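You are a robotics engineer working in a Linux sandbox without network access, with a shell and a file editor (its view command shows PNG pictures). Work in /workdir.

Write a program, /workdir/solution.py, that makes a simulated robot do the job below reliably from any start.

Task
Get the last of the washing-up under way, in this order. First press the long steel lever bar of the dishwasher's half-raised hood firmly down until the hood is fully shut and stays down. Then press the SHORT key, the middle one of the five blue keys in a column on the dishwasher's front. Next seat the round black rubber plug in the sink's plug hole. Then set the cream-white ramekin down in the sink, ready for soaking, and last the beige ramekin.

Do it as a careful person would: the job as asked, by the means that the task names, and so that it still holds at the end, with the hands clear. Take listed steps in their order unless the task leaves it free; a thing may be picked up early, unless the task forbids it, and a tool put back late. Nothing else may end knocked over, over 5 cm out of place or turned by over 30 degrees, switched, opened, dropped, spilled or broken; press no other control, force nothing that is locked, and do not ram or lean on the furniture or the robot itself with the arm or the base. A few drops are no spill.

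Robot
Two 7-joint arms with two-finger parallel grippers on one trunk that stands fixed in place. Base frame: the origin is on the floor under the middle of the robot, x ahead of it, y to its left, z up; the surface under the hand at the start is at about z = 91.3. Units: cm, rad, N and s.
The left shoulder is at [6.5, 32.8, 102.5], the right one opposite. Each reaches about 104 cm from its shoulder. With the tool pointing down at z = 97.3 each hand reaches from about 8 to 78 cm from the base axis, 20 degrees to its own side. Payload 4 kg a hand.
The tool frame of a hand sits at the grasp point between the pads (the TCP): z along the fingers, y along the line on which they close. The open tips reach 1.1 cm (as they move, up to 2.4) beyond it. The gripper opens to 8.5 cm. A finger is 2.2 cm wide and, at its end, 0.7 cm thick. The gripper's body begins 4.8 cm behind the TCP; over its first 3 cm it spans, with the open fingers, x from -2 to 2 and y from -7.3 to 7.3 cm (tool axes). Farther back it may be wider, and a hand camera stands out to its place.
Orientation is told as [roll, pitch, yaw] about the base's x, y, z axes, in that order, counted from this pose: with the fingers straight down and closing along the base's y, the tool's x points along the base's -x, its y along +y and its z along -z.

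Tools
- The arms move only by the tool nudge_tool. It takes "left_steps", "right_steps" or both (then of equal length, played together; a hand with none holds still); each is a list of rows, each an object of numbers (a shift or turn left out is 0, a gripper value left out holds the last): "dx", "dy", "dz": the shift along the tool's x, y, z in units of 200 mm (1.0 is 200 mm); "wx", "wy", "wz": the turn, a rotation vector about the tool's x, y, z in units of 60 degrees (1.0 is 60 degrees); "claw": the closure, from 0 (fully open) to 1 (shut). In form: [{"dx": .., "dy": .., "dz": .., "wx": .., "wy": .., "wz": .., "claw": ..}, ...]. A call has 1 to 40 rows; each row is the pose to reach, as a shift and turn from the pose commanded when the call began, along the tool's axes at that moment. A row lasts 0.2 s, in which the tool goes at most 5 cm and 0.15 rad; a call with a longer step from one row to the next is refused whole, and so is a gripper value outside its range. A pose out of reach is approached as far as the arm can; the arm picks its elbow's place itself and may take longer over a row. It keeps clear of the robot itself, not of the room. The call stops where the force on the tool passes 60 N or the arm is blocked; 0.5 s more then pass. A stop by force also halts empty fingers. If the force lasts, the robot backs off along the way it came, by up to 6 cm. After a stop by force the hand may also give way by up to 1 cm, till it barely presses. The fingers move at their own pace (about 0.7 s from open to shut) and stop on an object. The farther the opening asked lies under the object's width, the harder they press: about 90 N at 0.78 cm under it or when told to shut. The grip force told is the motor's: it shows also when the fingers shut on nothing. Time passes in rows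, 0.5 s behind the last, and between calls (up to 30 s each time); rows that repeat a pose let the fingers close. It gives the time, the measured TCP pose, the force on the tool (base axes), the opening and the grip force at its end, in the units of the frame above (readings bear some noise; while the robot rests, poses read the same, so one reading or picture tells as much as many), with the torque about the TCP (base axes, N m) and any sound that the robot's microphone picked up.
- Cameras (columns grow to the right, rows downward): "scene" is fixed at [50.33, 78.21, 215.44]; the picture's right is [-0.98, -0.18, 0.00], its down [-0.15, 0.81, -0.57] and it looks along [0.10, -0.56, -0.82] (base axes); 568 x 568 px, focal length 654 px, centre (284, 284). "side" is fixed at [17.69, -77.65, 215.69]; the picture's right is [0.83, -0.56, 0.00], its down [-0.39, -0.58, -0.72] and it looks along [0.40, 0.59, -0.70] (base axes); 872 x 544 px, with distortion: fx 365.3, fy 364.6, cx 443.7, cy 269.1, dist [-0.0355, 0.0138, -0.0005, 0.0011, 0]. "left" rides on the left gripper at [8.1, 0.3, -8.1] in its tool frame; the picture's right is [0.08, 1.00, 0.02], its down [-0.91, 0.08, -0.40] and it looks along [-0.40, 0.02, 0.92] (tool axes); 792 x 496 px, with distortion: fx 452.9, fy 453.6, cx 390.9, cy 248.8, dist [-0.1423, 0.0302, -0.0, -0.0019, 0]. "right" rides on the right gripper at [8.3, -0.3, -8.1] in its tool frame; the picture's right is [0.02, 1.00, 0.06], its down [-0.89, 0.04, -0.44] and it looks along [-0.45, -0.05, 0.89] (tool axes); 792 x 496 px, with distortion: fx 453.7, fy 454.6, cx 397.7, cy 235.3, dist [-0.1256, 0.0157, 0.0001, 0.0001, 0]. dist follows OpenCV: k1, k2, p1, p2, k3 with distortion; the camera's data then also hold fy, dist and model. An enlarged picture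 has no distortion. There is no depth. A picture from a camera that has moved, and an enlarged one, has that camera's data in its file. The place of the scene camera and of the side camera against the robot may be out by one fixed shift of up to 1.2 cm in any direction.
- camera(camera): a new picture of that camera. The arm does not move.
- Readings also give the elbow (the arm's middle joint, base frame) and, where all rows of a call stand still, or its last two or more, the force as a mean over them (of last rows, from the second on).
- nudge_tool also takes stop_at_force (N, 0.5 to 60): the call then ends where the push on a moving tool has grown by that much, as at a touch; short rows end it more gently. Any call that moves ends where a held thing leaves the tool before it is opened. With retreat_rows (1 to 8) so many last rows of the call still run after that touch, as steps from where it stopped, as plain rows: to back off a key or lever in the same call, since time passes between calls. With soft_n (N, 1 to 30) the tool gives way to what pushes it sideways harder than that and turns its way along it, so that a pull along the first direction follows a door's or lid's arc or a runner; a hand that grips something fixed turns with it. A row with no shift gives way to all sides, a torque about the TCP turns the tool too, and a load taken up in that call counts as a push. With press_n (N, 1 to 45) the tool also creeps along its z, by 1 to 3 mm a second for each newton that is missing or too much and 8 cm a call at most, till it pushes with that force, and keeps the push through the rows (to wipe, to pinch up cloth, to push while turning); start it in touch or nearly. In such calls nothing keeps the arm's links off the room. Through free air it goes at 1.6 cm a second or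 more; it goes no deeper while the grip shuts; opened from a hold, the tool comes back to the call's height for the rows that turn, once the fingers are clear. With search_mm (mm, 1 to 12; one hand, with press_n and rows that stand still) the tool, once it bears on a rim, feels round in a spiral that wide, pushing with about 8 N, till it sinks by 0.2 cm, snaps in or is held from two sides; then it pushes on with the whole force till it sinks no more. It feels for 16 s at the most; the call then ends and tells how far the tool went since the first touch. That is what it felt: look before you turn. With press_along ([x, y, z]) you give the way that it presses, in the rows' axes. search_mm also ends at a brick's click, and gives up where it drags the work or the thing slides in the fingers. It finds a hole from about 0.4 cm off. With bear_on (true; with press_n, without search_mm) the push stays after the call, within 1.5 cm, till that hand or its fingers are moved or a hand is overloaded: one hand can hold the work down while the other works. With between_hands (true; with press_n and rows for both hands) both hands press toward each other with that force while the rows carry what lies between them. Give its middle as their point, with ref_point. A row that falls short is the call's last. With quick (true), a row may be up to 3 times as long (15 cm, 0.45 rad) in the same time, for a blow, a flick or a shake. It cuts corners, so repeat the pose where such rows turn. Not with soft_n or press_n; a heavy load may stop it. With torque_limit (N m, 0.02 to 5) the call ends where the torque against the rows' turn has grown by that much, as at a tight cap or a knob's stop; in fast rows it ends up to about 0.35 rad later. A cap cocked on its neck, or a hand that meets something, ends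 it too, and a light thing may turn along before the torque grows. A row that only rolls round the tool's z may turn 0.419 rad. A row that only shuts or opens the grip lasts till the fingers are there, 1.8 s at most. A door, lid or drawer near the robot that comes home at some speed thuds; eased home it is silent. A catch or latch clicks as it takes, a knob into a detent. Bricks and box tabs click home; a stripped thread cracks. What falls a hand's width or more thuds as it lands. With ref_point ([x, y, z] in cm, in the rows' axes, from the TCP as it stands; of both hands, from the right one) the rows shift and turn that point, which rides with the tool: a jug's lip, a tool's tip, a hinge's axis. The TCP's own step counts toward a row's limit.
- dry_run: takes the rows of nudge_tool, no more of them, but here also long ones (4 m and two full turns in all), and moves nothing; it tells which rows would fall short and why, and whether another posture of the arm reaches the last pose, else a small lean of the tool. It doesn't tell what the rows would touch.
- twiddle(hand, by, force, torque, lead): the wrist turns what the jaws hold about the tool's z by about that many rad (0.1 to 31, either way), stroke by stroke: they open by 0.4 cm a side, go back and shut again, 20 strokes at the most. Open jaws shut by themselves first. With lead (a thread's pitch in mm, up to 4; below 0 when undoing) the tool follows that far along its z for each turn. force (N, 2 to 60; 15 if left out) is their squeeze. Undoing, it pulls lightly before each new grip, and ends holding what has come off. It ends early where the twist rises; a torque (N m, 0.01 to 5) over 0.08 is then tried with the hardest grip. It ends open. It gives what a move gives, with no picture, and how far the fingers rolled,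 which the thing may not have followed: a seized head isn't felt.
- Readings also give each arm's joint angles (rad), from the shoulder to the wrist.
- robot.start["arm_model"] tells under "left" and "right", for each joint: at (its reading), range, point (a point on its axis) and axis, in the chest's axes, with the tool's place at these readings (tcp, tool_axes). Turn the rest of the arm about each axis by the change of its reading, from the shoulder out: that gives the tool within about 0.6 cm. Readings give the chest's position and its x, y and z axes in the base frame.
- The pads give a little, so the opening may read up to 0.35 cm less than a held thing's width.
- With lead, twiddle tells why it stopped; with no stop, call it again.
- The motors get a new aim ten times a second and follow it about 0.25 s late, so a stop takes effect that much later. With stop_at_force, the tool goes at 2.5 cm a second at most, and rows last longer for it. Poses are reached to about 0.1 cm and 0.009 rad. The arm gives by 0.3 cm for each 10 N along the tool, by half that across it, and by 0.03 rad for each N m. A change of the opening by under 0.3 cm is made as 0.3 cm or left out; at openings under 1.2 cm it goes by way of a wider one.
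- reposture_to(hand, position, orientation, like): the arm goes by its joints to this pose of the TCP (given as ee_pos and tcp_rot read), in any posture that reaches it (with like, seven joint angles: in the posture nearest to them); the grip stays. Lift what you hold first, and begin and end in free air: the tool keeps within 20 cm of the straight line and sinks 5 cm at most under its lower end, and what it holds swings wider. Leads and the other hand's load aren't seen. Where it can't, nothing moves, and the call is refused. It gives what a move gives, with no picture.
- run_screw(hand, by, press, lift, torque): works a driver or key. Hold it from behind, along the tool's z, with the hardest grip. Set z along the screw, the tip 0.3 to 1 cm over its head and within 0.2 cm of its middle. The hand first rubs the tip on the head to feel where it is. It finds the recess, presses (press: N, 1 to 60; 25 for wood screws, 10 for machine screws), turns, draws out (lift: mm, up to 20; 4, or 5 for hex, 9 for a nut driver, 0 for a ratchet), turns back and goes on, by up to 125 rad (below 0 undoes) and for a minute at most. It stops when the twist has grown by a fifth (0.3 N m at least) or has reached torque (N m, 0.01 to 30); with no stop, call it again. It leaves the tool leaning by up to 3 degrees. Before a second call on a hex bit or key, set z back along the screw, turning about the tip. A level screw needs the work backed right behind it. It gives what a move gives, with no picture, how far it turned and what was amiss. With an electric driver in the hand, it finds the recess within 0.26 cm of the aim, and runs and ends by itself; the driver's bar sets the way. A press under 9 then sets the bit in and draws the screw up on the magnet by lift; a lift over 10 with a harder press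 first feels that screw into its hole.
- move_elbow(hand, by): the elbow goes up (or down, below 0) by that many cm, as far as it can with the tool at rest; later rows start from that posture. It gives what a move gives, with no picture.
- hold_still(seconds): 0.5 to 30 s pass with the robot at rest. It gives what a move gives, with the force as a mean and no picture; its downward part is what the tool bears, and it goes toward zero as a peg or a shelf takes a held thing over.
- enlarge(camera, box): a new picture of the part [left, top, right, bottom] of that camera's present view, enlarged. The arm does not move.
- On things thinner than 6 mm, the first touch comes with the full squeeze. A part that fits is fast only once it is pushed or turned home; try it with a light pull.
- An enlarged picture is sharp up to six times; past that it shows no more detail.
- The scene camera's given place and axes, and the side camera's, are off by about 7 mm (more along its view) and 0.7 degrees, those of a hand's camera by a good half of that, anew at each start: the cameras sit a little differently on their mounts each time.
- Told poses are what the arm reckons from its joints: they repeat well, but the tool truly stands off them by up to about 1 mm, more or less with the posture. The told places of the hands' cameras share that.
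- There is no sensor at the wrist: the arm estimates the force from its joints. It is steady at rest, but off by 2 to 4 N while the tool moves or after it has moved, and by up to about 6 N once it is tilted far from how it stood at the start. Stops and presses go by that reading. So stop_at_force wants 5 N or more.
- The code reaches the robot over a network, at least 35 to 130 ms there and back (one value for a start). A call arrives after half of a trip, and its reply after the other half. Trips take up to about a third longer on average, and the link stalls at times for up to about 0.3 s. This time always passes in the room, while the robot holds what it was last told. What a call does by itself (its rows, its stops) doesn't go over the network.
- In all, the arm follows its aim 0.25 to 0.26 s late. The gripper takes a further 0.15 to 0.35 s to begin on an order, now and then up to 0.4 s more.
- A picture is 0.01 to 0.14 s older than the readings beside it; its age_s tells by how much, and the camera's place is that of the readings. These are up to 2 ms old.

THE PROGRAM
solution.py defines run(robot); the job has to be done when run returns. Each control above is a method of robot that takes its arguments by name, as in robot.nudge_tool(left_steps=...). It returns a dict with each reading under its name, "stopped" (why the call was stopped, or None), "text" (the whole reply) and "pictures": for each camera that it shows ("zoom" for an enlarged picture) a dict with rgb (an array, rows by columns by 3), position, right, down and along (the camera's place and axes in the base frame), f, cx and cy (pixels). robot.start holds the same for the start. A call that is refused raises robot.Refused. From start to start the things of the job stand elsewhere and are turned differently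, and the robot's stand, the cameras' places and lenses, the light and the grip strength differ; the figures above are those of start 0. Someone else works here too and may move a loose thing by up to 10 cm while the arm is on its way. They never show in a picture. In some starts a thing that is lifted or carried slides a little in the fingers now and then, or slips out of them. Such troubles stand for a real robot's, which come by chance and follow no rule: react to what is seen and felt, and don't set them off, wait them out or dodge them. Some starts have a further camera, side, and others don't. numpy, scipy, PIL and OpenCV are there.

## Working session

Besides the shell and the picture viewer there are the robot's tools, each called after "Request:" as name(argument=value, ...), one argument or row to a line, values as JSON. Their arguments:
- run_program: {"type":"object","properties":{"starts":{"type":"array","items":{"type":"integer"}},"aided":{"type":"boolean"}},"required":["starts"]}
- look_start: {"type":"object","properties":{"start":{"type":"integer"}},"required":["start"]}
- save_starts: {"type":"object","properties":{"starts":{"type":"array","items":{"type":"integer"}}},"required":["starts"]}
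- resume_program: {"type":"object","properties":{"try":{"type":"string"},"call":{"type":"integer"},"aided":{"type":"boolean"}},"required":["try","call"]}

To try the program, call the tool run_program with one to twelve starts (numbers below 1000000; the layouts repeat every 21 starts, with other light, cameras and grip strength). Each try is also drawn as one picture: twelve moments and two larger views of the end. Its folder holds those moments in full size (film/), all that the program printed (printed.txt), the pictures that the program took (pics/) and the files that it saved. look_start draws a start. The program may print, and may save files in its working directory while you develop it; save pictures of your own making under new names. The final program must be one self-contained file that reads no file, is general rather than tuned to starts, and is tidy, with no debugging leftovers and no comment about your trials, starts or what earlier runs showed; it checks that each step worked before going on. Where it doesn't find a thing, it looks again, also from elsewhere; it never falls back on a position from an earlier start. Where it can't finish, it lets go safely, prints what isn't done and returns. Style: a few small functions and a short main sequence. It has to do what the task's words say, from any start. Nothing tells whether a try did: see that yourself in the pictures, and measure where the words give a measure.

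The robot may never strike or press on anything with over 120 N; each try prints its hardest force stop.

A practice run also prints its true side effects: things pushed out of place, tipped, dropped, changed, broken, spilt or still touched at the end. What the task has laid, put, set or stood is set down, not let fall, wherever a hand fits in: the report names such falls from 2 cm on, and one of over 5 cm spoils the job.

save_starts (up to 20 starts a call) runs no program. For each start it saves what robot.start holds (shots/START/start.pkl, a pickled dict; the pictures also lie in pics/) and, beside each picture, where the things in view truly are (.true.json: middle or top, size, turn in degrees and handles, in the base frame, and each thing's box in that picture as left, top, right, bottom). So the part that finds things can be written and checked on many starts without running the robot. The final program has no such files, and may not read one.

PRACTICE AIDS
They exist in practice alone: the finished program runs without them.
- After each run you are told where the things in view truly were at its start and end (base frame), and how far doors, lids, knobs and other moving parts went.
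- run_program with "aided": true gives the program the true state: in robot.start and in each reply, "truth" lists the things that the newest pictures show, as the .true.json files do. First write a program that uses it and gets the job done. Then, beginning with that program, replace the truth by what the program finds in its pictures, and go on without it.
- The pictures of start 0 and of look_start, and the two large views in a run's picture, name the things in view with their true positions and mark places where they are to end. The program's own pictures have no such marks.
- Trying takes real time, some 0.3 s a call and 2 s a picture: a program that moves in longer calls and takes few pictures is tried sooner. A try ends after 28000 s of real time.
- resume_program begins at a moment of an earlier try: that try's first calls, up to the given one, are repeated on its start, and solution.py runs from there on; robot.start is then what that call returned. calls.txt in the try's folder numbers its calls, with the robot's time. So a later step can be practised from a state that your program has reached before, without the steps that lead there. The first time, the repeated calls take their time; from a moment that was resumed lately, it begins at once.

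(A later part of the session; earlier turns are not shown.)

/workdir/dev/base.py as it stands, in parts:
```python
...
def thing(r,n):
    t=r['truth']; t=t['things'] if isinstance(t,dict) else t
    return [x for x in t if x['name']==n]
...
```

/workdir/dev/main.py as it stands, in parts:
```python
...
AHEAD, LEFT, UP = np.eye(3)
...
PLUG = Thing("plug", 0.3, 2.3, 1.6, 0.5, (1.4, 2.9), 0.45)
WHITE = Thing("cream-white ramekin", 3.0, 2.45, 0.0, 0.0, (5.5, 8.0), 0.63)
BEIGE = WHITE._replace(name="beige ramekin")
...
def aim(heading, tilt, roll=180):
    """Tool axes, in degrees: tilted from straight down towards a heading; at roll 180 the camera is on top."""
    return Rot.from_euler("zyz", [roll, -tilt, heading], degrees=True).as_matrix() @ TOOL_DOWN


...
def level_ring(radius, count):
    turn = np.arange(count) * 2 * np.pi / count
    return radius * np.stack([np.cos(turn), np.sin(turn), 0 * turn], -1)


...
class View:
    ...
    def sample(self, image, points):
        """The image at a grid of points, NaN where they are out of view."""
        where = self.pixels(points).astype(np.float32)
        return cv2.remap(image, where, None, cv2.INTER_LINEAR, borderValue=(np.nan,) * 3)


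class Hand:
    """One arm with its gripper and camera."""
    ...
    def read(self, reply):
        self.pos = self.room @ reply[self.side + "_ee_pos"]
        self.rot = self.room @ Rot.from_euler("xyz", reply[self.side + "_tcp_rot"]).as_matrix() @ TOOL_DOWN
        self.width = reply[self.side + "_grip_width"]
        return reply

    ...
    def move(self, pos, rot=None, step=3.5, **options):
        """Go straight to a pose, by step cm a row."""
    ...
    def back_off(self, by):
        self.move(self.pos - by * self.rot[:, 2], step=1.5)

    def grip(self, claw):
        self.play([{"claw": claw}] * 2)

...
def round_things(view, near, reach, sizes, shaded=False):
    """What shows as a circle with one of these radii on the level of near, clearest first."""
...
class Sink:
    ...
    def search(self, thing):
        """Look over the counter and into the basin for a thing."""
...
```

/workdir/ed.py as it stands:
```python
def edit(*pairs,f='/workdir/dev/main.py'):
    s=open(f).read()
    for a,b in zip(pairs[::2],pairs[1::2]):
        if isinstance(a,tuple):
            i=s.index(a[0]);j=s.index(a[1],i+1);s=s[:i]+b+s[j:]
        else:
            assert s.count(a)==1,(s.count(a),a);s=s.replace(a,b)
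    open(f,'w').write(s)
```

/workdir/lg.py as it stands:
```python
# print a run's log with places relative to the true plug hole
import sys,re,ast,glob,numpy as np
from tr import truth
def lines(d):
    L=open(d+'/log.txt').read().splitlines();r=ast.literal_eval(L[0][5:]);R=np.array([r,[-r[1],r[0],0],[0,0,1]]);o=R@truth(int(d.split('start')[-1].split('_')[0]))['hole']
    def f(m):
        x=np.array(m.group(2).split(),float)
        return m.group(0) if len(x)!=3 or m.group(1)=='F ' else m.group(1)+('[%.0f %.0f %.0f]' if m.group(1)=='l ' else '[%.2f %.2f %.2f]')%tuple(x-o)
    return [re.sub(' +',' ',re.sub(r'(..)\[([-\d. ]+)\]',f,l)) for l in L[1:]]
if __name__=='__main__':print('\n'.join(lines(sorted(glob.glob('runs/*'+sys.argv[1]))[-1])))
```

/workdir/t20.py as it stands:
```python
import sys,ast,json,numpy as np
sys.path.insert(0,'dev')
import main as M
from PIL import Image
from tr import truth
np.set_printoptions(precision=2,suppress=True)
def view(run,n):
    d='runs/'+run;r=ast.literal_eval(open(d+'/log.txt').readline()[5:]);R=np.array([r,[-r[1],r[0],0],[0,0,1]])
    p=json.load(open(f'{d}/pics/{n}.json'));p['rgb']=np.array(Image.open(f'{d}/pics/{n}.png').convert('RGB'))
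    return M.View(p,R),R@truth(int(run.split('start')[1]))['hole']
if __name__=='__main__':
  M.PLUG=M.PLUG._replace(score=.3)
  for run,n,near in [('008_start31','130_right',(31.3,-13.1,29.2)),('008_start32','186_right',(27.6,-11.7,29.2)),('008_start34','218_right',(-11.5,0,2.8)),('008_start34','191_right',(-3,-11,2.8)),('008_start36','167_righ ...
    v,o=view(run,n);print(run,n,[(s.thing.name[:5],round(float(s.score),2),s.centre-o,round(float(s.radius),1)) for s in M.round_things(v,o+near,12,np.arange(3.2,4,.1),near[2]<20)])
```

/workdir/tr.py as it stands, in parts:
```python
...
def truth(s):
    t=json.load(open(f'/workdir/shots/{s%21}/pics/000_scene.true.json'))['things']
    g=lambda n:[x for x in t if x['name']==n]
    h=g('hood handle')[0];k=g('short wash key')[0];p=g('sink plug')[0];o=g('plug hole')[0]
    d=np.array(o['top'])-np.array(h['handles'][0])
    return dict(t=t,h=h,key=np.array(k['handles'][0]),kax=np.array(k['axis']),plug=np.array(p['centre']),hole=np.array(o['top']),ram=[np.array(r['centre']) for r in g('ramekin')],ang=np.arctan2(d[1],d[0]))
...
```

View /workdir/runs/009_start46/film.png

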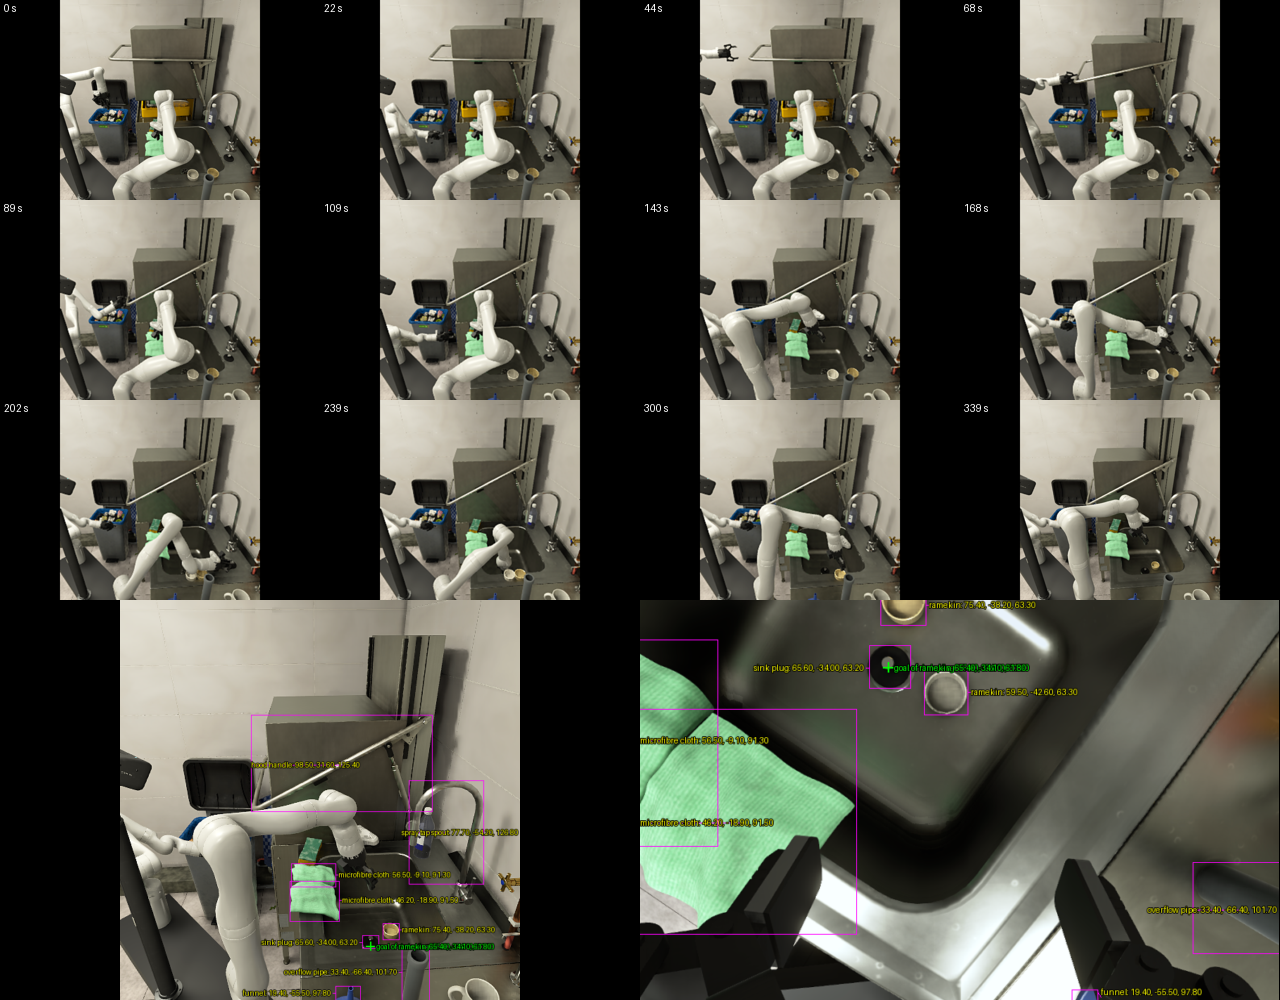

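```bash
cd /workdir && python3 -c "
from PIL import Image
import glob
fs=['runs/009_start46/film/00_0s.png','runs/009_start46/film/03_68s.png','runs/009_start46/film/09_239s.png']+[sorted(glob.glob('runs/009_start45/film/*'))[i] for i in (0,3,9)]
W=Image.new('RGB',(1500,1000))
for i,f in enumerate(fs):
    im=Image.open(f);print(im.size);w,h=im.size
    W.paste(im.crop((int(w*.25),int(h*.15),int(w*.8),int(h*.7))).resize((500,500),Image.LANCZOS),(i%3*500,i//3*500))
W.save('v/a.png')"
```

```text
(640, 400)
(640, 400)
(640, 400)
(640, 400)
(640, 400)
(640, 400)
```

View /workdir/v/a.png

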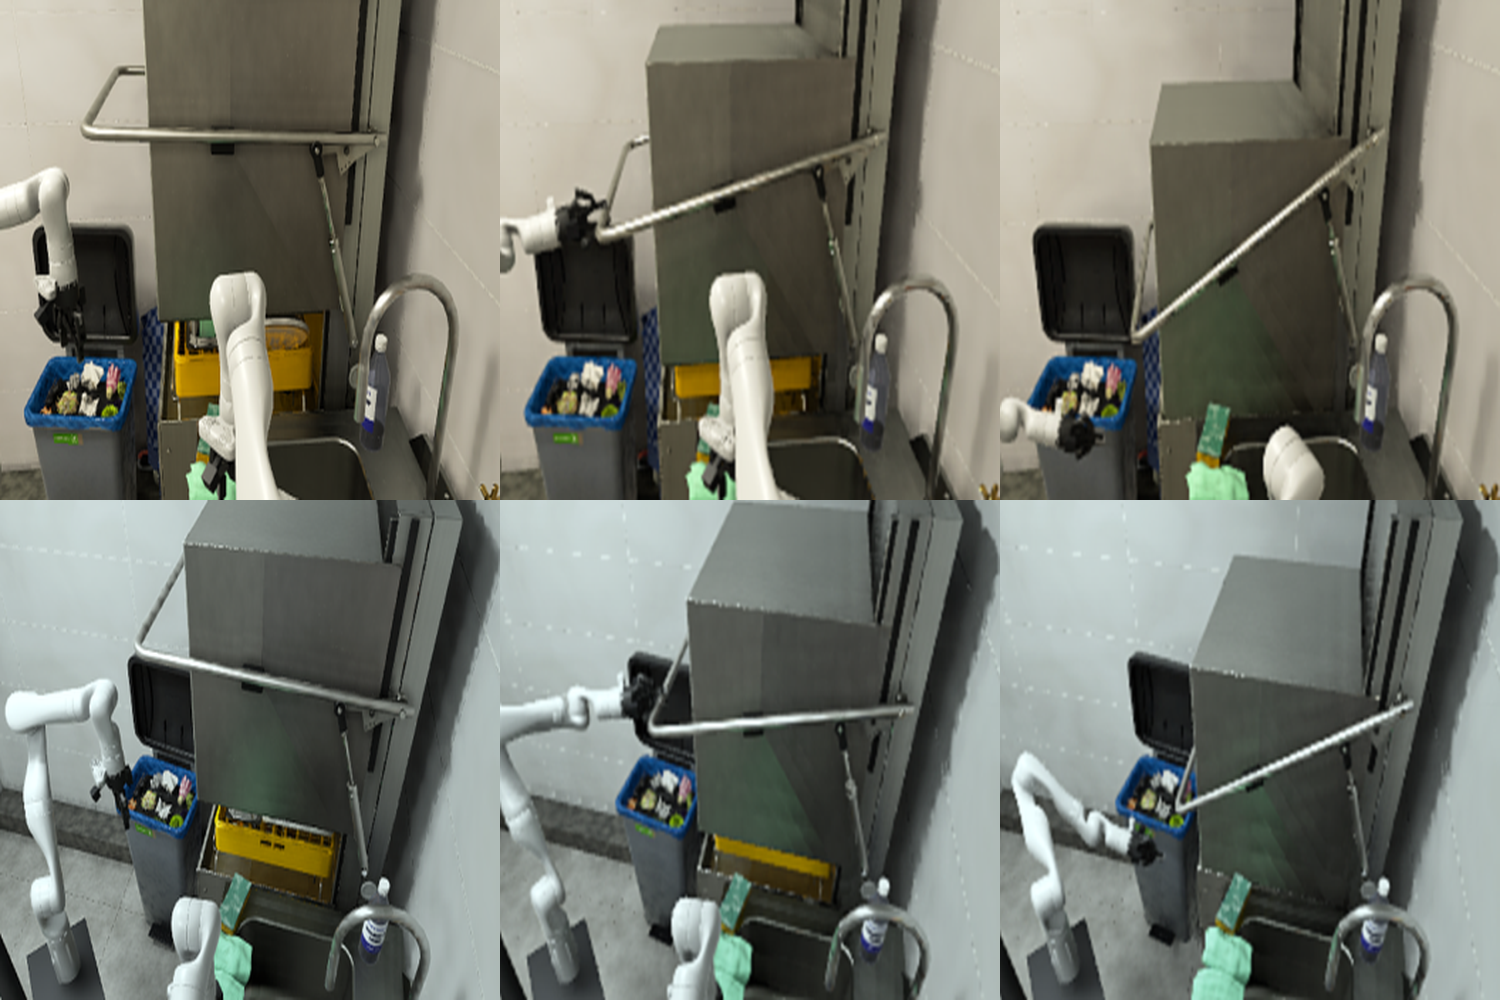

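```bash
cd /workdir && cat > sm.py <<'EOF'
# compact summary of runs
import sys,glob,re,numpy as np
from lg import lines
for d in sorted(glob.glob('runs/'+sys.argv[1]+'*'),key=lambda d:int(d.split('start')[-1])):
    L=lines(d);out=[];last=''
    for l in L:
        if l.startswith('>> round_things'):last=l
        elif l.startswith('>> hover'):
            n=l.split()[2];m=re.search(n+r'(?: ramekin)? ([\d.]+) \[([^]]*)\]',last);p=m.group(2).split()
            out.append('%s(%s @%.1f,%.1f t%.0f)'%(n[0].upper(),m.group(1)[1:],float(p[0]),float(p[1]),float(l.split()[-1][:-1])))
        elif l.startswith('>> search'):out.append('search')
        elif l.startswith(('>> take','>> set_down','>> press_bar')) and 'False' in l:out.append('**'+l.split()[1]+'FAIL')
        elif l.startswith('>> counter_things'):out.append('n%d'%l.count(':'))
        elif 'left the tool' in l:out.append('LEFT@'+l.split()[0])
        elif 'STOP' in l and 'as much as was asked' not in l:out.append('STOP@'+l.split()[0]+l.split()[2])
        elif 'reach' in l:out.append('reach@'+l.split()[0]+l.split()[2])
        if 'heard' in l:out.append(re.search("heard': '([^']*)",l).group(1)+'@'+l.split()[0])
        m=re.search(r'F \[([^]]*)\]',l)
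        if m and l.split()[2]=='r' and np.linalg.norm(np.array(m.group(1).split(),float))>8:out.append('F%s@%s'%(m.group(1),l.split()[0]))
    print(d[5:],' '.join(out),open(d+'/printed.txt').read().strip()[:200])
EOF
python3 sm.py 009; for s in 53 47 48 42; do python3 lg.py 009_start$s | sed 's/ q .* el/ el/' | grep -B1 'click' | cut -c1-120; done
```

```text
009_start42 click@55 n2 search P(.91 @29.9,-26.9 t58) P(.88 @25.1,-22.2 t32) F-3. -4. 22.@129 P(.89 @0.2,0.2 t25) C(.88 @-17.4,-28.1 t2) C(.81 @-4.2,-10.2 t0) B(.91 @-3.2,-28.3 t15) B(.85 @8.1,-7.9 t25) 
009_start43 thud@41 click@55 n2 search P(.92 @31.6,-25.6 t58) P(.87 @24.9,-22.1 t32) P(.87 @0.1,0.2 t25) C(.91 @-8.7,-28.2 t0) C(.81 @-4.3,-12.1 t0) B(.90 @5.1,-28.2 t12) B(.90 @5.7,-10.2 t20) 
009_start44 click@55 n3 P(.80 @13.3,-28.0 t26) P(.86 @-0.0,0.1 t25) C(.90 @-11.7,-28.1 t2) C(.82 @-4.0,-10.1 t0) B(.89 @1.2,-28.2 t14) B(.85 @7.9,-8.0 t25) 
009_start45 STOP@41l thud@41 click@55 n2 search P(.92 @28.7,-22.8 t58) P(.90 @25.1,-22.1 t32) P(.91 @0.2,0.3 t25) C(.90 @-15.7,-28.1 t0) C(.79 @-4.1,-11.9 t0) search B(.91 @3.4,-28.2 t17) B(.87 @7.8,-8.0 t25) 
009_start46 click@55 n2 search P(.71 @26.7,-14.7 t76) P(.93 @25.1,-22.1 t32) P(.91 @0.1,0.2 t25) C(.84 @-4.9,-28.0 t7) C(.87 @1.7,-10.1 t10) B(.91 @2.1,-28.3 t14) B(.88 @10.1,4.1 t30) 
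009_start47 STOP@41l thud@41 click@55 n2 search P(.88 @27.2,-18.9 t66) P(.91 @25.2,-22.1 t32) P(.88 @0.0,0.1 t25) C(.89 @-12.8,-28.2 t0) C(.79 @-4.3,-11.9 t0) B(.90 @6.8,-28.3 t19) B(.85 @7.9,-8.1 t25) 
009_start48 thud@41 click@55 n2 search P(.71 @14.2,-28.2 t30) F-4. -4. 22.@116 P(.91 @0.2,0.1 t25) C(.89 @-11.4,-28.3 t6) C(.82 @-2.1,-10.4 t5) B(.90 @26.4,-27.8 t32) B(.86 @10.4,-3.9 t30) 
009_start49 thud@41 click@55 n2 search P(.93 @21.2,-28.0 t32) F-5. -5. 24.@119 P(.89 @0.2,0.2 t25) C(.90 @-3.6,-28.3 t12) C(.87 @3.9,-10.2 t15) B(.90 @5.9,-28.4 t21) B(.88 @10.1,4.0 t30) 
009_start50 click@55 n2 search P(.93 @24.7,-27.6 t32) P(.89 @0.3,0.1 t25) C(.84 @-23.1,-27.9 t0) C(.80 @-4.1,-12.2 t0) B(.90 @7.2,-28.1 t21) B(.85 @8.0,-8.1 t25) 
009_start51 thud@41 click@55 n2 search P(.94 @26.6,-22.0 t58) P(.89 @25.0,-21.9 t32) F-5. -7. 23.@131 P(.92 @-0.1,0.3 t25) C(.89 @-15.8,-28.3 t0) C(.82 @-4.4,-11.7 t0) B(.90 @-0.2,-27.8 t13) B(.86 @7.5,-8.1 t25) 
009_start52 STOP@41l thud@41 click@55 n2 search P(.61 @31.6,-13.0 t76) **takeFAIL P(.61 @31.4,-13.1 t76) F-9. -2. -0.@120 P(.91 @25.3,-21.8 t32) F-5. -5. 22.@141 P(.91 @-0.1,0.3 t25) C(.87 @-6.0,-28.1 t5) C(.86 @-2.4,-10.1 t5) B(.90 @2.1,-28.2 t13) B(.87 @7.7,-8.0 t25) 
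009_start53 thud@41 click, click@55 n2 search P(.64 @27.5,-11.7 t76) P(.90 @25.1,-22.1 t32) F-4. -5. 19.@130 P(.90 @0.1,0.3 t25) C(.87 @-9.9,-28.2 t8) C(.83 @2.0,-9.9 t10) B(.88 @2.3,-28.4 t20) B(.87 @10.2,3.9 t30) 
54 nudge_ l 111.5 [-48.08 41.56 6.87] F [-1. -2. 3.] w 0.0 el [-108 39 21] 
55 nudge_ l 116.2 [-46.58 41.53 6.81] F [-5. -3. 3.] w 0.0 el [-107 39 21] STOP row 21 (left hand): the force on the too
54 nudge_ l 114.0 [-47.94 41.79 7.05] F [-1. -2. 0.] w 0.0 el [-108 38 21] 
55 nudge_ l 118.9 [-46.41 41.83 7.00] F [-6. -3. 0.] w 0.0 el [-106 39 20] STOP row 21 (left hand): the force on the too
54 nudge_ l 109.9 [-48.14 41.45 6.98] F [ 3. 0. -2.] w 0.0 el [-108 38 23] 
55 nudge_ l 114.6 [-46.72 41.43 6.89] F [-1. -1. -3.] w 0.0 el [-107 38 22] STOP row 20 (left hand): the force on the to
54 nudge_ l 113.9 [-48.47 41.26 6.93] F [-3. 1. -2.] w 0.0 el [-106 38 27] 
55 nudge_ l 119.2 [-46.84 41.35 6.92] F [-4. -0. -2.] w 0.0 el [-105 38 26] STOP row 24 (left hand): the force on the to
```

```bash
cd /workdir && python3 lg.py 009_start52 | sed 's/ q .* el/ el/' | sed -n '/^100 /,/^125 /p' | cut -c1-150; echo; python3 lg.py 009_start45 | sed 's/ q .* el/ el/' | grep '>>\|colour' | cut -c1-150 | sed -n '/counter_things/p;/set_down cream/,$p'; ls runs/009_start52/pics | grep png | tail -13 | tr '\n' ' '; ls runs/009_start45/pics | grep png | tail -7 | tr '\n' ' '
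```

```text
100 move_e r 169.6 [24.65 -22.18 36.19] F [-1. -1. -0.] w 8.52 el [-17 -37 74] 
101 nudge_ r 171.8 [24.64 -22.17 36.20] F [-1. -1. -0.] w 0.0 el [-17 -37 74] 
102 nudge_ r 173.7 [24.71 -22.03 32.81] F [-1. -0. -0.] w 0.0 el [-16 -36 73] 
103 nudge_ r 178.1 [24.63 -22.04 31.54] F [ 0. -0. 2.] w 0.0 el [-16 -36 73] STOP row 19 (right hand): the force on the tool changed by as much as was
104 nudge_ r 179.6 [24.70 -22.08 37.48] F [ 0. 1. -0.] w 0.0 el [-18 -36 75] 
105 nudge_ r 181.6 [24.70 -22.08 37.46] F [ 0. 1. -0.] w 8.47 el [-17 -37 75] 
106 nudge_ r 183.8 [22.31 -15.75 37.05] F [-1. -0. 0.] w 8.47 el [-24 -19 70] 
107 nudge_ r 184.8 [22.34 -15.80 34.42] F [-2. -0. -1.] w 8.47 el [-22 -18 68] 
109 camera
 colour plug False [31.61 -13.04 29.30] r3.5 in 37 out 72 med 95 r/b 0.95
>> round_things -> (plug 0.61 [31.61 -13.04 29.30] r3.5)
>> hover plug -> (16.14, 76.00)
110 nudge_ r 187.7 [22.35 -15.79 34.39] F [-3. 0. -1.] w 4.28 el [-22 -18 68] 
111 nudge_ r 189.0 [25.44 -14.90 32.92] F [-1. 0. -1.] w 4.28 el [-20 -17 66] 
112 nudge_ r 192.4 [29.11 -13.72 31.76] F [-0. -1. -2.] w 4.28 el [-18 -17 64] STOP row 14 (right hand): the force on the tool changed by as much as w
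>> take plug -> False
113 nudge_ r 193.3 [29.11 -13.72 31.76] F [-1. -1. -4.] w 4.28 el [-18 -17 64] 
114 nudge_ r 194.8 [23.49 -15.33 33.42] F [-1. -1. -0.] w 4.28 el [-21 -17 67] 
115 nudge_ r 195.6 [22.30 -15.76 34.37] F [-1. 0. -1.] w 4.28 el [-22 -18 68] 
117 camera
 colour plug False [31.45 -13.12 29.30] r3.6 in 36 out 77 med 88 r/b 0.95
>> round_things -> (plug 0.61 [31.45 -13.12 29.30] r3.6)
>> hover plug -> (16.28, 76.00)
118 nudge_ r 197.7 [22.33 -15.78 34.35] F [-1. 0. -1.] w 4.28 el [-22 -18 68] 
119 nudge_ r 198.6 [25.24 -14.90 32.87] F [-2. -1. 1.] w 4.28 el [-20 -18 66] 
120 nudge_ r 202.2 [29.75 -13.61 31.55] F [-9. -2. -0.] w 4.28 el [-18 -17 64] 
121 nudge_ r 204.2 [29.74 -13.33 31.48] F [-3. -0. -1.] w 1.99 el [-18 -17 64] 
122 nudge_ r 206.2 [25.31 -14.91 32.96] F [ 0. 0. -1.] w 1.99 el [-20 -18 67] 
>> take plug -> True
>> goal plug -> ([24.88 -22.01 29.00], 16.28)
123 nudge_ r 208.3 [23.43 -22.48 33.12] F [-1. 0. -1.] w 1.99 el [-18 -21 68] 
124 nudge_ r 211.2 [23.41 -22.38 32.00] F [-1. -0. 3.] w 1.99 el [-17 -21 67] STOP row 12 (right hand): the force on the tool changed by as much as wa
>> set_down plug -> True
125 nudge_ r 212.8 [23.39 -22.38 32.03] F [-1. 1. 1.] w 4.24 el [-17 -21 67] 

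>> counter_things -> (90.42, {'beige ramekin': '[3.10 -28.02 28.92]', 'cream-white ramekin': '[-15.78 -28.11 28.92]'})
>> set_down cream-white ramekin -> True
 colour cream-white ramekin True [-4.08 -11.87 3.05] r3.4 in 54 out 48 med 43 r/b 1.08
 colour plug True [0.56 -1.39 3.05] r3.2 in 12 out 52 med 43 r/b 0.93
>> round_things -> (plug 0.90 [0.56 -1.39 3.05] r3.2, cream-white ramekin 0.79 [-4.08 -11.87 3.05] r3.4)
>> hover cream-white ramekin -> (-10, 0)
 colour None False [3.42 -28.18 31.99] r3.3 in 72 out 62 med 63 r/b 1.62
>> round_things -> ()
 colour beige ramekin False [3.26 -28.09 31.99] r3.5 in 118 out 73 med 73 r/b 1.52
>> round_things -> (beige ramekin 0.91 [3.26 -28.09 31.99] r3.5)
>> search beige ramekin -> [3.26 -28.09 28.99]
 colour beige ramekin False [3.42 -28.17 31.99] r3.3 in 88 out 70 med 69 r/b 1.81
>> round_things -> (beige ramekin 0.91 [3.42 -28.17 31.99] r3.3)
>> hover beige ramekin -> (12, 16.90)
>> take beige ramekin -> True
>> goal beige ramekin -> ([8.00 -8.03 0.05], 20)
>> set_down beige ramekin -> True
 colour beige ramekin True [7.84 -8.03 3.05] r3.3 in 74 out 81 med 65 r/b 1.55
 colour plug True [0.96 -0.59 3.05] r3.2 in 16 out 76 med 65 r/b 0.99
>> round_things -> (beige ramekin 0.87 [7.84 -8.03 3.05] r3.3, plug 0.66 [0.96 -0.59 3.05] r3.2)
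>> hover beige ramekin -> (20, 25)
106_right.png 109_right.png 116_right.png 121_right.png 133_right.png 142_right.png 157_right.png 176_right.png 183_right.png 200_right.png 206_right.png 209_right.png 226_right.png 166_right.png 173_right.png 190_right.png 196_right.png 200_right.png 205_right.png 221_right.png 
```

```bash
cd /workdir && sed -n '106,114p' runs/009_start52/calls.txt | cut -c1-160; head -1 runs/009_start52/log.txt; grep -n 'round_things -> (plug 0.61' runs/009_start52/log.txt; cat shots/*/pics/*.true.json | grep -o '"name": "[^"]*"' | sort | uniq -c | sort -rn | cut -c1-60 | tr '\n' ';' | sed 's/  */ /g; s/"name": //g'
cat > t21.py <<'EOF'
import glob,re,numpy as np
from lg import lines
rows=[]
for d in sorted(glob.glob('runs/0*')):
    try:L=lines(d)
    except Exception as e:continue
    for l in L:
        m=re.match(r' colour (\S+).* (True|False) \[(.*)\] r(\S+) in (\S+) out (\S+) med (\S+) r/b (\S+)',l)
        if m:rows.append((m.group(1),m.group(2),np.array(m.group(3).split(),float),*map(float,m.groups()[3:]),d[5:]))
for sh in('False','True'):
  for n in('plug','cream-white','beige','None'):
    R=[r for r in rows if r[0]==n and r[1]==sh]
    if not R:continue
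    a=np.array([(r[4],r[4]/r[5],r[4]/r[6],r[7]) for r in R]);print(sh,n,len(R));print(np.nanpercentile(a,[0,5,50,95,100],axis=0).T.round(2).tolist())
    if n=='None':
        for r in R[-25:]:print('   ',r[2:])
EOF
python3 t21.py
```

```text
106 183.8 s nudge_tool
107 184.8 s nudge_tool
108 185.8 s hold_still
109 185.9 s camera
110 187.7 s nudge_tool
111 189.0 s nudge_tool
112 192.4 s nudge_tool
113 193.3 s nudge_tool
114 194.8 s nudge_tool
room [0.7443115462311223, -0.6678325554710822, 0.0]
138:>> round_things -> (plug 0.61 [99.95  9.18 91.2 ] r3.5)
149:>> round_things -> (plug 0.61 [99.79  9.1  91.2 ] r3.6)
 320 "ramekin"; 312 "microfibre cloth"; 160 "sink"; 160 "sink plug"; 160 "short wash key"; 160 "plug hole"; 160 "hood handle"; 72 "scouring sponge"; 40 "mug"; 28 "overflow pipe"; 28 "funnel"; 24 "lid"; 24 "cutlery basket"; 20 "tumbler"; 16 "yellow pail"; 16 "stain powder tub"; 8 "spray tap spout"; 8 "machine detergent can"; 8 "long wash key"; 8 "drain key"; 8 "deep insert pan";False plug 96
[[8.0, 19.25, 34.5, 53.0, 85.0], [0.22, 0.25, 0.39, 0.6, 0.77], [0.09, 0.29, 0.43, 0.62, 0.89], [0.87, 0.88, 0.95, 1.02, 1.37]]
False cream-white 78
[[86.0, 106.85, 161.0, 219.35, 256.0], [0.8, 1.14, 1.87, 2.83, 4.2], [1.12, 1.33, 1.97, 2.56, 3.46], [0.79, 0.93, 1.0, 1.08, 1.13]]
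False beige 106
[[85.0, 93.25, 131.0, 171.75, 199.0], [0.97, 1.06, 1.52, 2.72, 3.37], [1.1, 1.21, 1.56, 1.98, 2.23], [1.35, 1.41, 1.52, 1.73, 2.04]]
False None 13
[[36.0, 37.8, 62.0, 205.8, 249.0], [0.31, 0.33, 1.27, 2.24, 2.57], [0.37, 0.4, 0.77, 2.21, 2.37], [0.86, 0.89, 1.02, 1.61, 1.62]]
    (array([ 41.99, -35.11,  29.31]), 2.9, 80.0, 40.0, 56.0, 0.99, '008_start34')
    (array([ 42.1 , -34.06,  29.3 ]), 3.2, 77.0, 49.0, 66.0, 1.02, '009_start42')
    (array([  4.06, -27.6 ,  32.62]), 3.0, 61.0, 48.0, 83.0, 1.51, '009_start43')
    (array([  2.27, -27.73,  32.93]), 3.1, 62.0, 35.0, 81.0, 1.61, '009_start45')
    (array([  3.42, -28.18,  31.99]), 3.3, 72.0, 62.0, 63.0, 1.62, '009_start45')
    (array([ 26.18, -14.88,  29.43]), 3.4, 36.0, 107.0, 80.0, 0.92, '009_start46')
    (array([ 22.33, -27.79,  31.72]), 3.0, 141.0, 70.0, 97.0, 1.42, '009_start48')
    (array([ 17.82, -27.45,  32.91]), 3.0, 40.0, 128.0, 107.0, 0.94, '009_start49')
    (array([-15.77, -28.44,  31.14]), 3.6, 249.0, 97.0, 105.0, 0.86, '009_start51')
    (array([ 23.23, -22.33,  31.14]), 3.3, 51.0, 109.0, 105.0, 0.92, '009_start51')
    (array([  5.85, -28.1 ,  32.55]), 3.3, 177.0, 111.0, 84.0, 1.53, '009_start52')
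    (array([ 31.22, -13.12,  29.04]), 3.5, 39.0, 83.0, 79.0, 0.91, '009_start52')
    (array([  3.12, -28.13,  32.33]), 3.4, 43.0, 49.0, 103.0, 1.09, '009_start53')
True plug 62
[[7.0, 14.0, 19.0, 25.95, 33.0], [0.1, 0.15, 0.23, 0.32, 0.48], [0.14, 0.16, 0.32, 0.42, 0.5], [0.85, 0.88, 0.97, 1.02, 1.15]]
True cream-white 84
[[40.0, 46.3, 78.0, 144.55, 171.0], [0.61, 0.74, 1.35, 2.1, 2.23], [0.58, 0.75, 1.26, 1.92, 2.53], [0.93, 0.93, 1.02, 1.07, 1.1]]
True beige 23
[[33.0, 33.0, 67.0, 91.7, 111.0], [0.65, 0.67, 0.81, 0.94, 0.97], [0.53, 0.54, 1.03, 1.46, 1.51], [1.41, 1.43, 1.53, 1.67, 1.81]]
True None 1
[[18.0, 18.0, 18.0, 18.0, 18.0], [0.21, 0.21, 0.21, 0.21, 0.21], [0.32, 0.32, 0.32, 0.32, 0.32], [0.88, 0.88, 0.88, 0.88, 0.88]]
    (array([ 0.2 , -0.33,  2.8 ]), 3.2, 18.0, 87.0, 57.0, 0.88, '009_start52')
```

```bash
cd /workdir && cat >> t21.py <<'EOF'
print()
for sh in('False','True'):
  for n in('plug','cream-white','beige'):
    a=np.array([r[4]/np.sqrt(r[5]*r[6]) for r in rows if r[0]==n and r[1]==sh]);print(sh,n,np.sort(a)[:5].round(2),np.sort(a)[-5:].round(2))
EOF
python3 t21.py | tail -6
cat dev/main.py > solution.py; cat >> solution.py <<'EOF'

def run(robot):
    np.set_printoptions(precision=2,suppress=True)
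    c,s=0.7443115462311223, -0.6678325554710822
    room=np.array([[c,s,0],[-s,c,0],[0,0,1]]);h=Hand(robot,'right',room)
    place=np.array([99.87,9.14,90.9]);rot=aim(16.2,76)
    def rep(n,r):print(n,h.pos+1.6*h.rot[:,2]-place,room@r['right_ft_force'],room@r['right_wrist_torque'],h.width,bool(r['stopped']))
    h.grip(0.5)
    for hold,tilt in ((2.0,76),(1.75,76),(1.9,78)):
        rot=aim(16.2,tilt);p=place+hold*UP-1.6*rot[:,2]
        rep('pre',h.move(p-5*rot[:,2],rot,step=2))
        rep('in %s %s'%(hold,tilt),h.move(p,rot,step=.35,stop_at_force=9))
        rep(' still',h.read(robot.hold_still(seconds=1)))
        q=h.pos
        rep(' down',h.move(q-1*UP,step=.05,stop_at_force=6))
        rep(' up',h.move(q+1*UP,step=.05,stop_at_force=6))
        h.move(q,step=.1)
        if hold==2.0:robot.camera(camera='right')
        h.back_off(5)
EOF
```

```text
False plug [0.17 0.19 0.21 0.24 0.25] [0.59 0.71 0.74 0.8  0.81]
False cream-white [1.01 1.05 1.22 1.25 1.26] [2.35 2.41 2.55 2.66 3.81]
False beige [1.05 1.08 1.1  1.11 1.15] [2.08 2.17 2.19 2.26 2.31]
True plug [0.12 0.16 0.17 0.17 0.18] [0.35 0.36 0.38 0.39 0.49]
True cream-white [0.65 0.69 0.69 0.75 0.76] [1.97 1.98 1.98 2.   2.06]
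True beige [0.59 0.6  0.6  0.62 0.62] [1.08 1.09 1.1  1.16 1.17]
```

Request:
resume_program(
  try="009_start52",
  call=108,
)

```text
start 52: the program ran to its end; ended at 233 s after 23 calls; force stops 0; side effects: none; picture: runs/010_start52/film.png
truly, at the start (base frame, cm): hood handle middle [92.3, 41.6, 151.6], turned to 30.0 degrees (shut 0.0, open 60.0); short wash key middle [60.9, 31.5, 68.6], slid to -0.0 (shut 0.0, open 0.2); sink plug middle [80.6, -60.0, 92.2], turned -3.0 degrees; plug hole top [65.7, -29.1, 61.9], turned -132.0 degrees; ramekin middle [42.3, -46.0, 92.3], turned -134.0 degrees; sink top [65.7, -29.1, 61.9], turned -132.0 degrees; ramekin middle [51.4, -54.2, 92.3], turned -132.0 degrees; microfibre cloth middle [46.1, -14.5, 91.7], its own corners [[45.0, -2.6, 89.7], [44.6, -3.4, 91.4], [57.8, -13.9, 89.2], [56.6, -13.0, 87.7]], 46% lying open; lid middle [17.7, -56.0, 103.9], turned -59.0 degrees; stain powder tub middle [17.7, -56.0, 97.8], turned -59.0 degrees; microfibre cloth middle [56.1, -4.4, 91.5], its own corners [[52.0, 5.3, 90.9], [53.1, 4.3, 93.2], [65.7, -6.2, 89.8], [63.8, -2.9, 87.2]], 48% lying open; scouring sponge middle [64.8, 6.0, 93.1]
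truly, at the end (base frame, cm): hood handle middle [96.8, 37.5, 125.5], turned to -0.0 degrees (shut 0.0, open 60.0); short wash key middle [60.9, 31.5, 68.6], slid to -0.0 (shut 0.0, open 0.2); sink plug middle [80.7, -60.1, 92.2], turned -2.0 degrees; plug hole top [65.7, -29.1, 61.9], turned -132.0 degrees; ramekin middle [42.3, -46.0, 92.3], turned -134.0 degrees; sink top [65.7, -29.1, 61.9], turned -132.0 degrees; ramekin middle [51.4, -54.2, 92.3], turned -132.0 degrees; tap lever middle [80.9, -58.9, 97.7], turned to 0.0 degrees (shut 0.0, open 40.0); drain key middle [60.9, 31.5, 73.8], slid to -0.0 (shut 0.0, open 0.2); long wash key middle [60.9, 31.5, 71.2], slid to -0.0 (shut 0.0, open 0.2); rinse key middle [60.9, 31.5, 66.0], slid to -0.0 (shut 0.0, open 0.2); power key middle [60.9, 31.5, 63.2], slid to -0.0 (shut 0.0, open 0.2); stopcock stop tap middle [68.7, -70.5, 118.5], turned to 85.0 degrees (shut 0.0, open 85.0); soap pump middle [62.6, -80.6, 111.0], slid to -0.0 (shut 0.0, open 1.3); spray tap spout middle [78.7, -48.8, 127.0], turned to 0.0 degrees (shut 0.0, open 60.0); washing-up liquid bottle middle [101.0, -29.1, 102.6], turned -150.0 degrees
truly, parts that move: hood handle turns from 0 (shut) to 60 (open) degrees: 30 at the start, -0 to 30 on the way, -0 at the end; short wash key slides from 0 (shut) to 2 (open) mm: -0 at the start, -0 to 2 on the way, -0 at the end; drain key slides from 0 (shut) to 2 (open) mm: -0 at the start, -0 to -0 on the way, -0 at the end; long wash key slides from 0 (shut) to 2 (open) mm: -0 at the start, -0 to -0 on the way, -0 at the end; rinse key slides from 0 (shut) to 2 (open) mm: -0 at the start, -0 to -0 on the way, -0 at the end; power key slides from 0 (shut) to 2 (open) mm: -0 at the start, -0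 to -0 on the way, -0 at the end; right slide block turns from -2 (shut) to 62 (open) degrees: 30 at the start, -0 to 30 on the way, -0 at the end; dishwasher hood slides from 0 (shut) to 495 (open) mm: 140.4 at the start, 0.3 to 140.4 on the way, 0.3 at the end
pre [-4.63 -1.4   3.15] [-2.08 -0.52  0.3 ] [-0.39  0.07  0.  ] 4.28 False
in 2.0 76 [-0.3  -0.11  1.99] [-8.49 -1.17  1.7 ] [-0.5   0.32 -0.37] 4.28 False
 still [-0.3  -0.1   1.98] [-8.57 -1.38  1.2 ] [-0.51  0.32 -0.37] 4.28 False
 down [-0.24 -0.06  2.06] [-6.45 -1.35  4.6 ] [-0.58  0.63 -0.13] 4.28 True
 up [-0.26 -0.01  2.16] [-5.35 -1.98  0.  ] [-0.47  0.3   0.07] 4.28 True
pre [-4.65 -1.28  2.96] [-1.06 -0.01 -0.7 ] [-0.3  -0.15 -0.21] 4.28 False
in 1.75 76 [-0.38 -0.19  1.93] [-1.11  0.48  0.9 ] [-0.42  0.13  0.09] 4.28 True
 still [-0.4  -0.19  1.93] [-1.31  0.57  1.7 ] [-0.41  0.16  0.07] 4.28 False
 down [-0.41 -0.19  1.94] [-1.24  0.63  1.  ] [-0.41  0.11  0.07] 4.28 True
 up [-0.29 -0.22  2.19] [-1.2  -0.01 -3.2 ] [-0.39  0.18  0.01] 4.28 True
pre [-4.7  -1.34  2.99] [-2.13 -0.03 -0.4 ] [-0.17  0.07 -0.04] 4.28 False
in 1.9 78 [-0.49 -0.17  1.92] [-3.9  -1.35  0.1 ] [-0.34  0.07  0.02] 4.28 True
 still [-0.51 -0.17  1.92] [-3.38 -1.02  0.2 ] [-0.33  0.05  0.01] 4.28 False
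 down [-0.5  -0.2   1.91] [-2.53 -0.93 -0.1 ] [-0.31 -0.06 -0.03] 4.32 True
 up [-0.46 -0.18  2.25] [-2.07 -0.24 -4.  ] [-0.44 -0.18  0.04] 4.28 True
```

```bash
cd /workdir && cp dev/main.py solution.py && nproc && cat > t22.py <<'EOF'
import sys,glob,os,pickle,numpy as np
from t20 import view,M
from tr import truth
import ast
from multiprocessing import Pool
def job(run):
    s=int(run.split('start')[1]);T=truth(s);out=[]
    r=ast.literal_eval(open(f'runs/{run}/log.txt').readline()[5:]);R=np.array([r,[-r[1],r[0],0],[0,0,1]])
    tp=[(n,R@(p-T['hole'])) for n,p in [('P',T['plug'])]+[('R',x) for x in T['ram']]]
    pics=sorted(os.path.basename(f)[:-4] for f in glob.glob(f'runs/{run}/pics/*_right.png'))[3:12]
    for i,n in enumerate(pics):
        v,o=view(run,n);feat={}
        def tbc(view,centre,radius,shaded):
            rings=view.sample(view.rgb, centre + np.multiply.outer([0.8, 1.25], M.level_ring(radius, 60)))
            if np.isnan(rings).mean()>.25:return None
            c=np.nanmedian(rings[0],axis=0);feat[tuple(centre)]=(c.mean(),np.nanmedian(rings[1]),np.median(view.grey),c[0]/c[2]);return M.PLUG
        M.thing_by_colour=tbc
        for z in(29.3,32):
            for x in M.round_things(v,o+(3,-20,z),36,np.arange(3.2,4,.1)):
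                p=x.centre-o;e=v.eye-o;lab='-'
                for nm,q in tp:
                    zz=29.3 if nm=='P' else 32;pp=e+(p-e)*(zz-e[2])/(p[2]-e[2])
                    if np.linalg.norm((pp-q)[:2])<2:lab=nm
                out.append((run,i,z,lab,p,x.score,x.radius,*feat[tuple(x.centre)]))
    return out
if __name__=='__main__':
    runs=[os.path.basename(d) for d in sorted(glob.glob('runs/00[789]_*'))]
    with Pool(4) as P:A=sum(P.map(job,runs),[])
    pickle.dump(A,open('circ.pkl','wb'))
    for lab,z in(('P',29.3),('R',32)):
        a=np.array([(r[5],r[7]/r[8],r[7]/r[9],r[7]/np.sqrt(r[8]*r[9])) for r in A if r[3]==lab and r[2]==z]);print(lab,len(a),np.percentile(a,[0,5,50,95,100],axis=0).T.round(2).tolist())
    F=sorted([r for r in A if r[3]=='-'],key=lambda r:-r[5]);print(len(F))
    for r in F[:45]:print(r[0][4:],r[1],r[4].round(0),'s%.2f r%.1f in %.0f out %.0f med %.0f rb %.2f'%r[5:])
EOF
time python3 t22.py
```

```text
2
P 60 [[0.46, 0.5, 0.71, 0.88, 0.92], [0.25, 0.3, 0.42, 0.59, 0.61], [0.31, 0.33, 0.43, 0.59, 0.77], [0.29, 0.34, 0.44, 0.54, 0.65]]
R 140 [[0.46, 0.54, 0.87, 0.92, 0.92], [0.98, 1.21, 1.67, 2.73, 3.39], [0.46, 1.3, 1.89, 2.89, 3.5], [0.67, 1.31, 1.79, 2.35, 2.6]]
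84
start32 0 [-10. -28.  29.] s0.66 r3.3 in 168 out 85 med 54 rb 0.99
start51 4 [ -1. -28.  29.] s0.65 r3.4 in 159 out 95 med 114 rb 1.42
start23 3 [  0. -29.  29.] s0.64 r3.4 in 124 out 75 med 93 rb 1.44
start31 0 [ -6. -28.  29.] s0.64 r3.4 in 196 out 124 med 68 rb 0.96
start51 4 [ -3. -28.  32.] s0.64 r3.2 in 157 out 88 med 114 rb 1.41
start23 3 [ -2. -28.  32.] s0.63 r3.2 in 121 out 78 med 93 rb 1.44
start45 0 [  3. -28.  29.] s0.62 r3.4 in 129 out 86 med 54 rb 1.39
start36 0 [ -2. -28.  29.] s0.62 r3.3 in 185 out 119 med 68 rb 1.35
start32 3 [  4. -28.  29.] s0.61 r3.3 in 95 out 54 med 79 rb 1.58
start44 3 [ -2. -28.  32.] s0.60 r3.3 in 121 out 101 med 104 rb 1.42
start50 1 [  7. -28.  29.] s0.60 r3.2 in 147 out 93 med 55 rb 1.51
start23 0 [  1. -28.  29.] s0.60 r3.3 in 180 out 146 med 78 rb 1.36
start44 3 [  1. -29.  29.] s0.60 r3.6 in 122 out 100 med 104 rb 1.40
start47 2 [  6. -29.  29.] s0.59 r3.7 in 120 out 94 med 85 rb 1.46
start43 0 [  5. -28.  29.] s0.59 r3.2 in 151 out 92 med 50 rb 1.32
start32 3 [  1. -28.  32.] s0.59 r3.2 in 95 out 51 med 79 rb 1.58
start31 3 [  7. -28.  29.] s0.58 r3.3 in 120 out 76 med 103 rb 1.40
start32 0 [  3. -29.  29.] s0.58 r3.3 in 132 out 93 med 54 rb 1.44
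start34 3 [ -3. -28.  29.] s0.58 r3.3 in 107 out 71 med 71 rb 1.48
start45 0 [  1. -26.  32.] s0.58 r3.2 in 120 out 91 med 54 rb 1.38
start31 3 [  4. -28.  32.] s0.58 r3.2 in 116 out 83 med 103 rb 1.39
start31 0 [  7. -29.  29.] s0.57 r3.2 in 154 out 107 med 64 rb 1.29
start31 0 [  7. -29.  29.] s0.57 r3.2 in 163 out 115 med 68 rb 1.30
start47 0 [  7. -29.  29.] s0.57 r3.3 in 144 out 92 med 59 rb 1.35
start36 4 [-20. -27.  32.] s0.57 r3.3 in 143 out 160 med 106 rb 0.93
start49 1 [  3. -27.  32.] s0.56 r3.2 in 126 out 116 med 60 rb 1.36
start52 0 [  6. -28.  29.] s0.56 r3.2 in 153 out 100 med 63 rb 1.36
start46 0 [ 10. -28.  29.] s0.56 r3.4 in 128 out 89 med 45 rb 1.52
start49 1 [  6. -29.  29.] s0.56 r3.5 in 130 out 112 med 60 rb 1.42
start49 0 [  6. -29.  29.] s0.56 r3.5 in 112 out 104 med 89 rb 1.49
start32 0 [  1. -26.  32.] s0.55 r3.3 in 123 out 95 med 54 rb 1.45
start47 0 [  3. -27.  32.] s0.55 r3.2 in 120 out 106 med 59 rb 1.30
start50 1 [  4. -26.  32.] s0.55 r3.2 in 139 out 103 med 55 rb 1.48
start43 8 [ -6. -28.  32.] s0.54 r3.4 in 95 out 92 med 64 rb 1.00
start43 0 [  2. -26.  32.] s0.54 r3.2 in 139 out 94 med 50 rb 1.35
start50 4 [  7. -28.  29.] s0.54 r3.2 in 130 out 54 med 96 rb 1.56
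start52 0 [  3. -26.  32.] s0.52 r3.2 in 144 out 104 med 63 rb 1.38
start53 0 [  3. -27.  29.] s0.52 r3.2 in 147 out 108 med 65 rb 1.27
start31 0 [  4. -26.  32.] s0.52 r3.3 in 141 out 111 med 64 rb 1.33
start45 2 [  6. -46.  29.] s0.51 r3.8 in 164 out 88 med 76 rb 0.94
start45 3 [  6. -46.  29.] s0.51 r3.8 in 151 out 88 med 81 rb 0.95
start45 3 [  3. -44.  32.] s0.51 r3.4 in 152 out 87 med 81 rb 0.95
start45 2 [  4. -44.  32.] s0.51 r3.5 in 164 out 87 med 76 rb 0.94
start50 3 [  4. -44.  32.] s0.51 r3.6 in 143 out 86 med 71 rb 0.93
start23 0 [ -2. -26.  32.] s0.50 r3.2 in 158 out 150 med 78 rb 1.35
real	0m32.598s
user	0m52.527s
sys	0m6.691s
```

```bash
cd /workdir && cat > e2.py <<'EOF'
from ed import edit
edit(
('    inside, outside = colour.mean()','\n\ndef round_things'),
'''    lightness = colour.mean() / np.sqrt(np.nanmedian(rings[1]) * np.median(view.grey) + 1)
    if lightness > 0.45 and colour[0] > 1.21 * colour[2]:
        return BEIGE
    return WHITE if lightness > (0.55 if shaded else 0.9) else PLUG
''',
'''        hold = self.places[thing] + thing.hold * UP - thing.depth * rot[:, 2]
        hand.grip(thing.claw)
''','''        duck = 0.25 if rot[2, 2] > -0.35 else 0  # nearly level fingers pass under the tap
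        hold = self.places[thing] + (thing.hold - duck) * UP - thing.depth * rot[:, 2]
        hand.grip(thing.claw)
''',
'step=0.1, stop_at_force=25)','step=0.1, stop_at_force=40)',
'hand.move(hand.pos - 1.5 * UP, step=0.1','hand.move(hand.pos - 2 * UP, step=0.1')
EOF
python3 e2.py && cat dev/main.py dev/harness.py > solution.py
```

```text
(no output)
```

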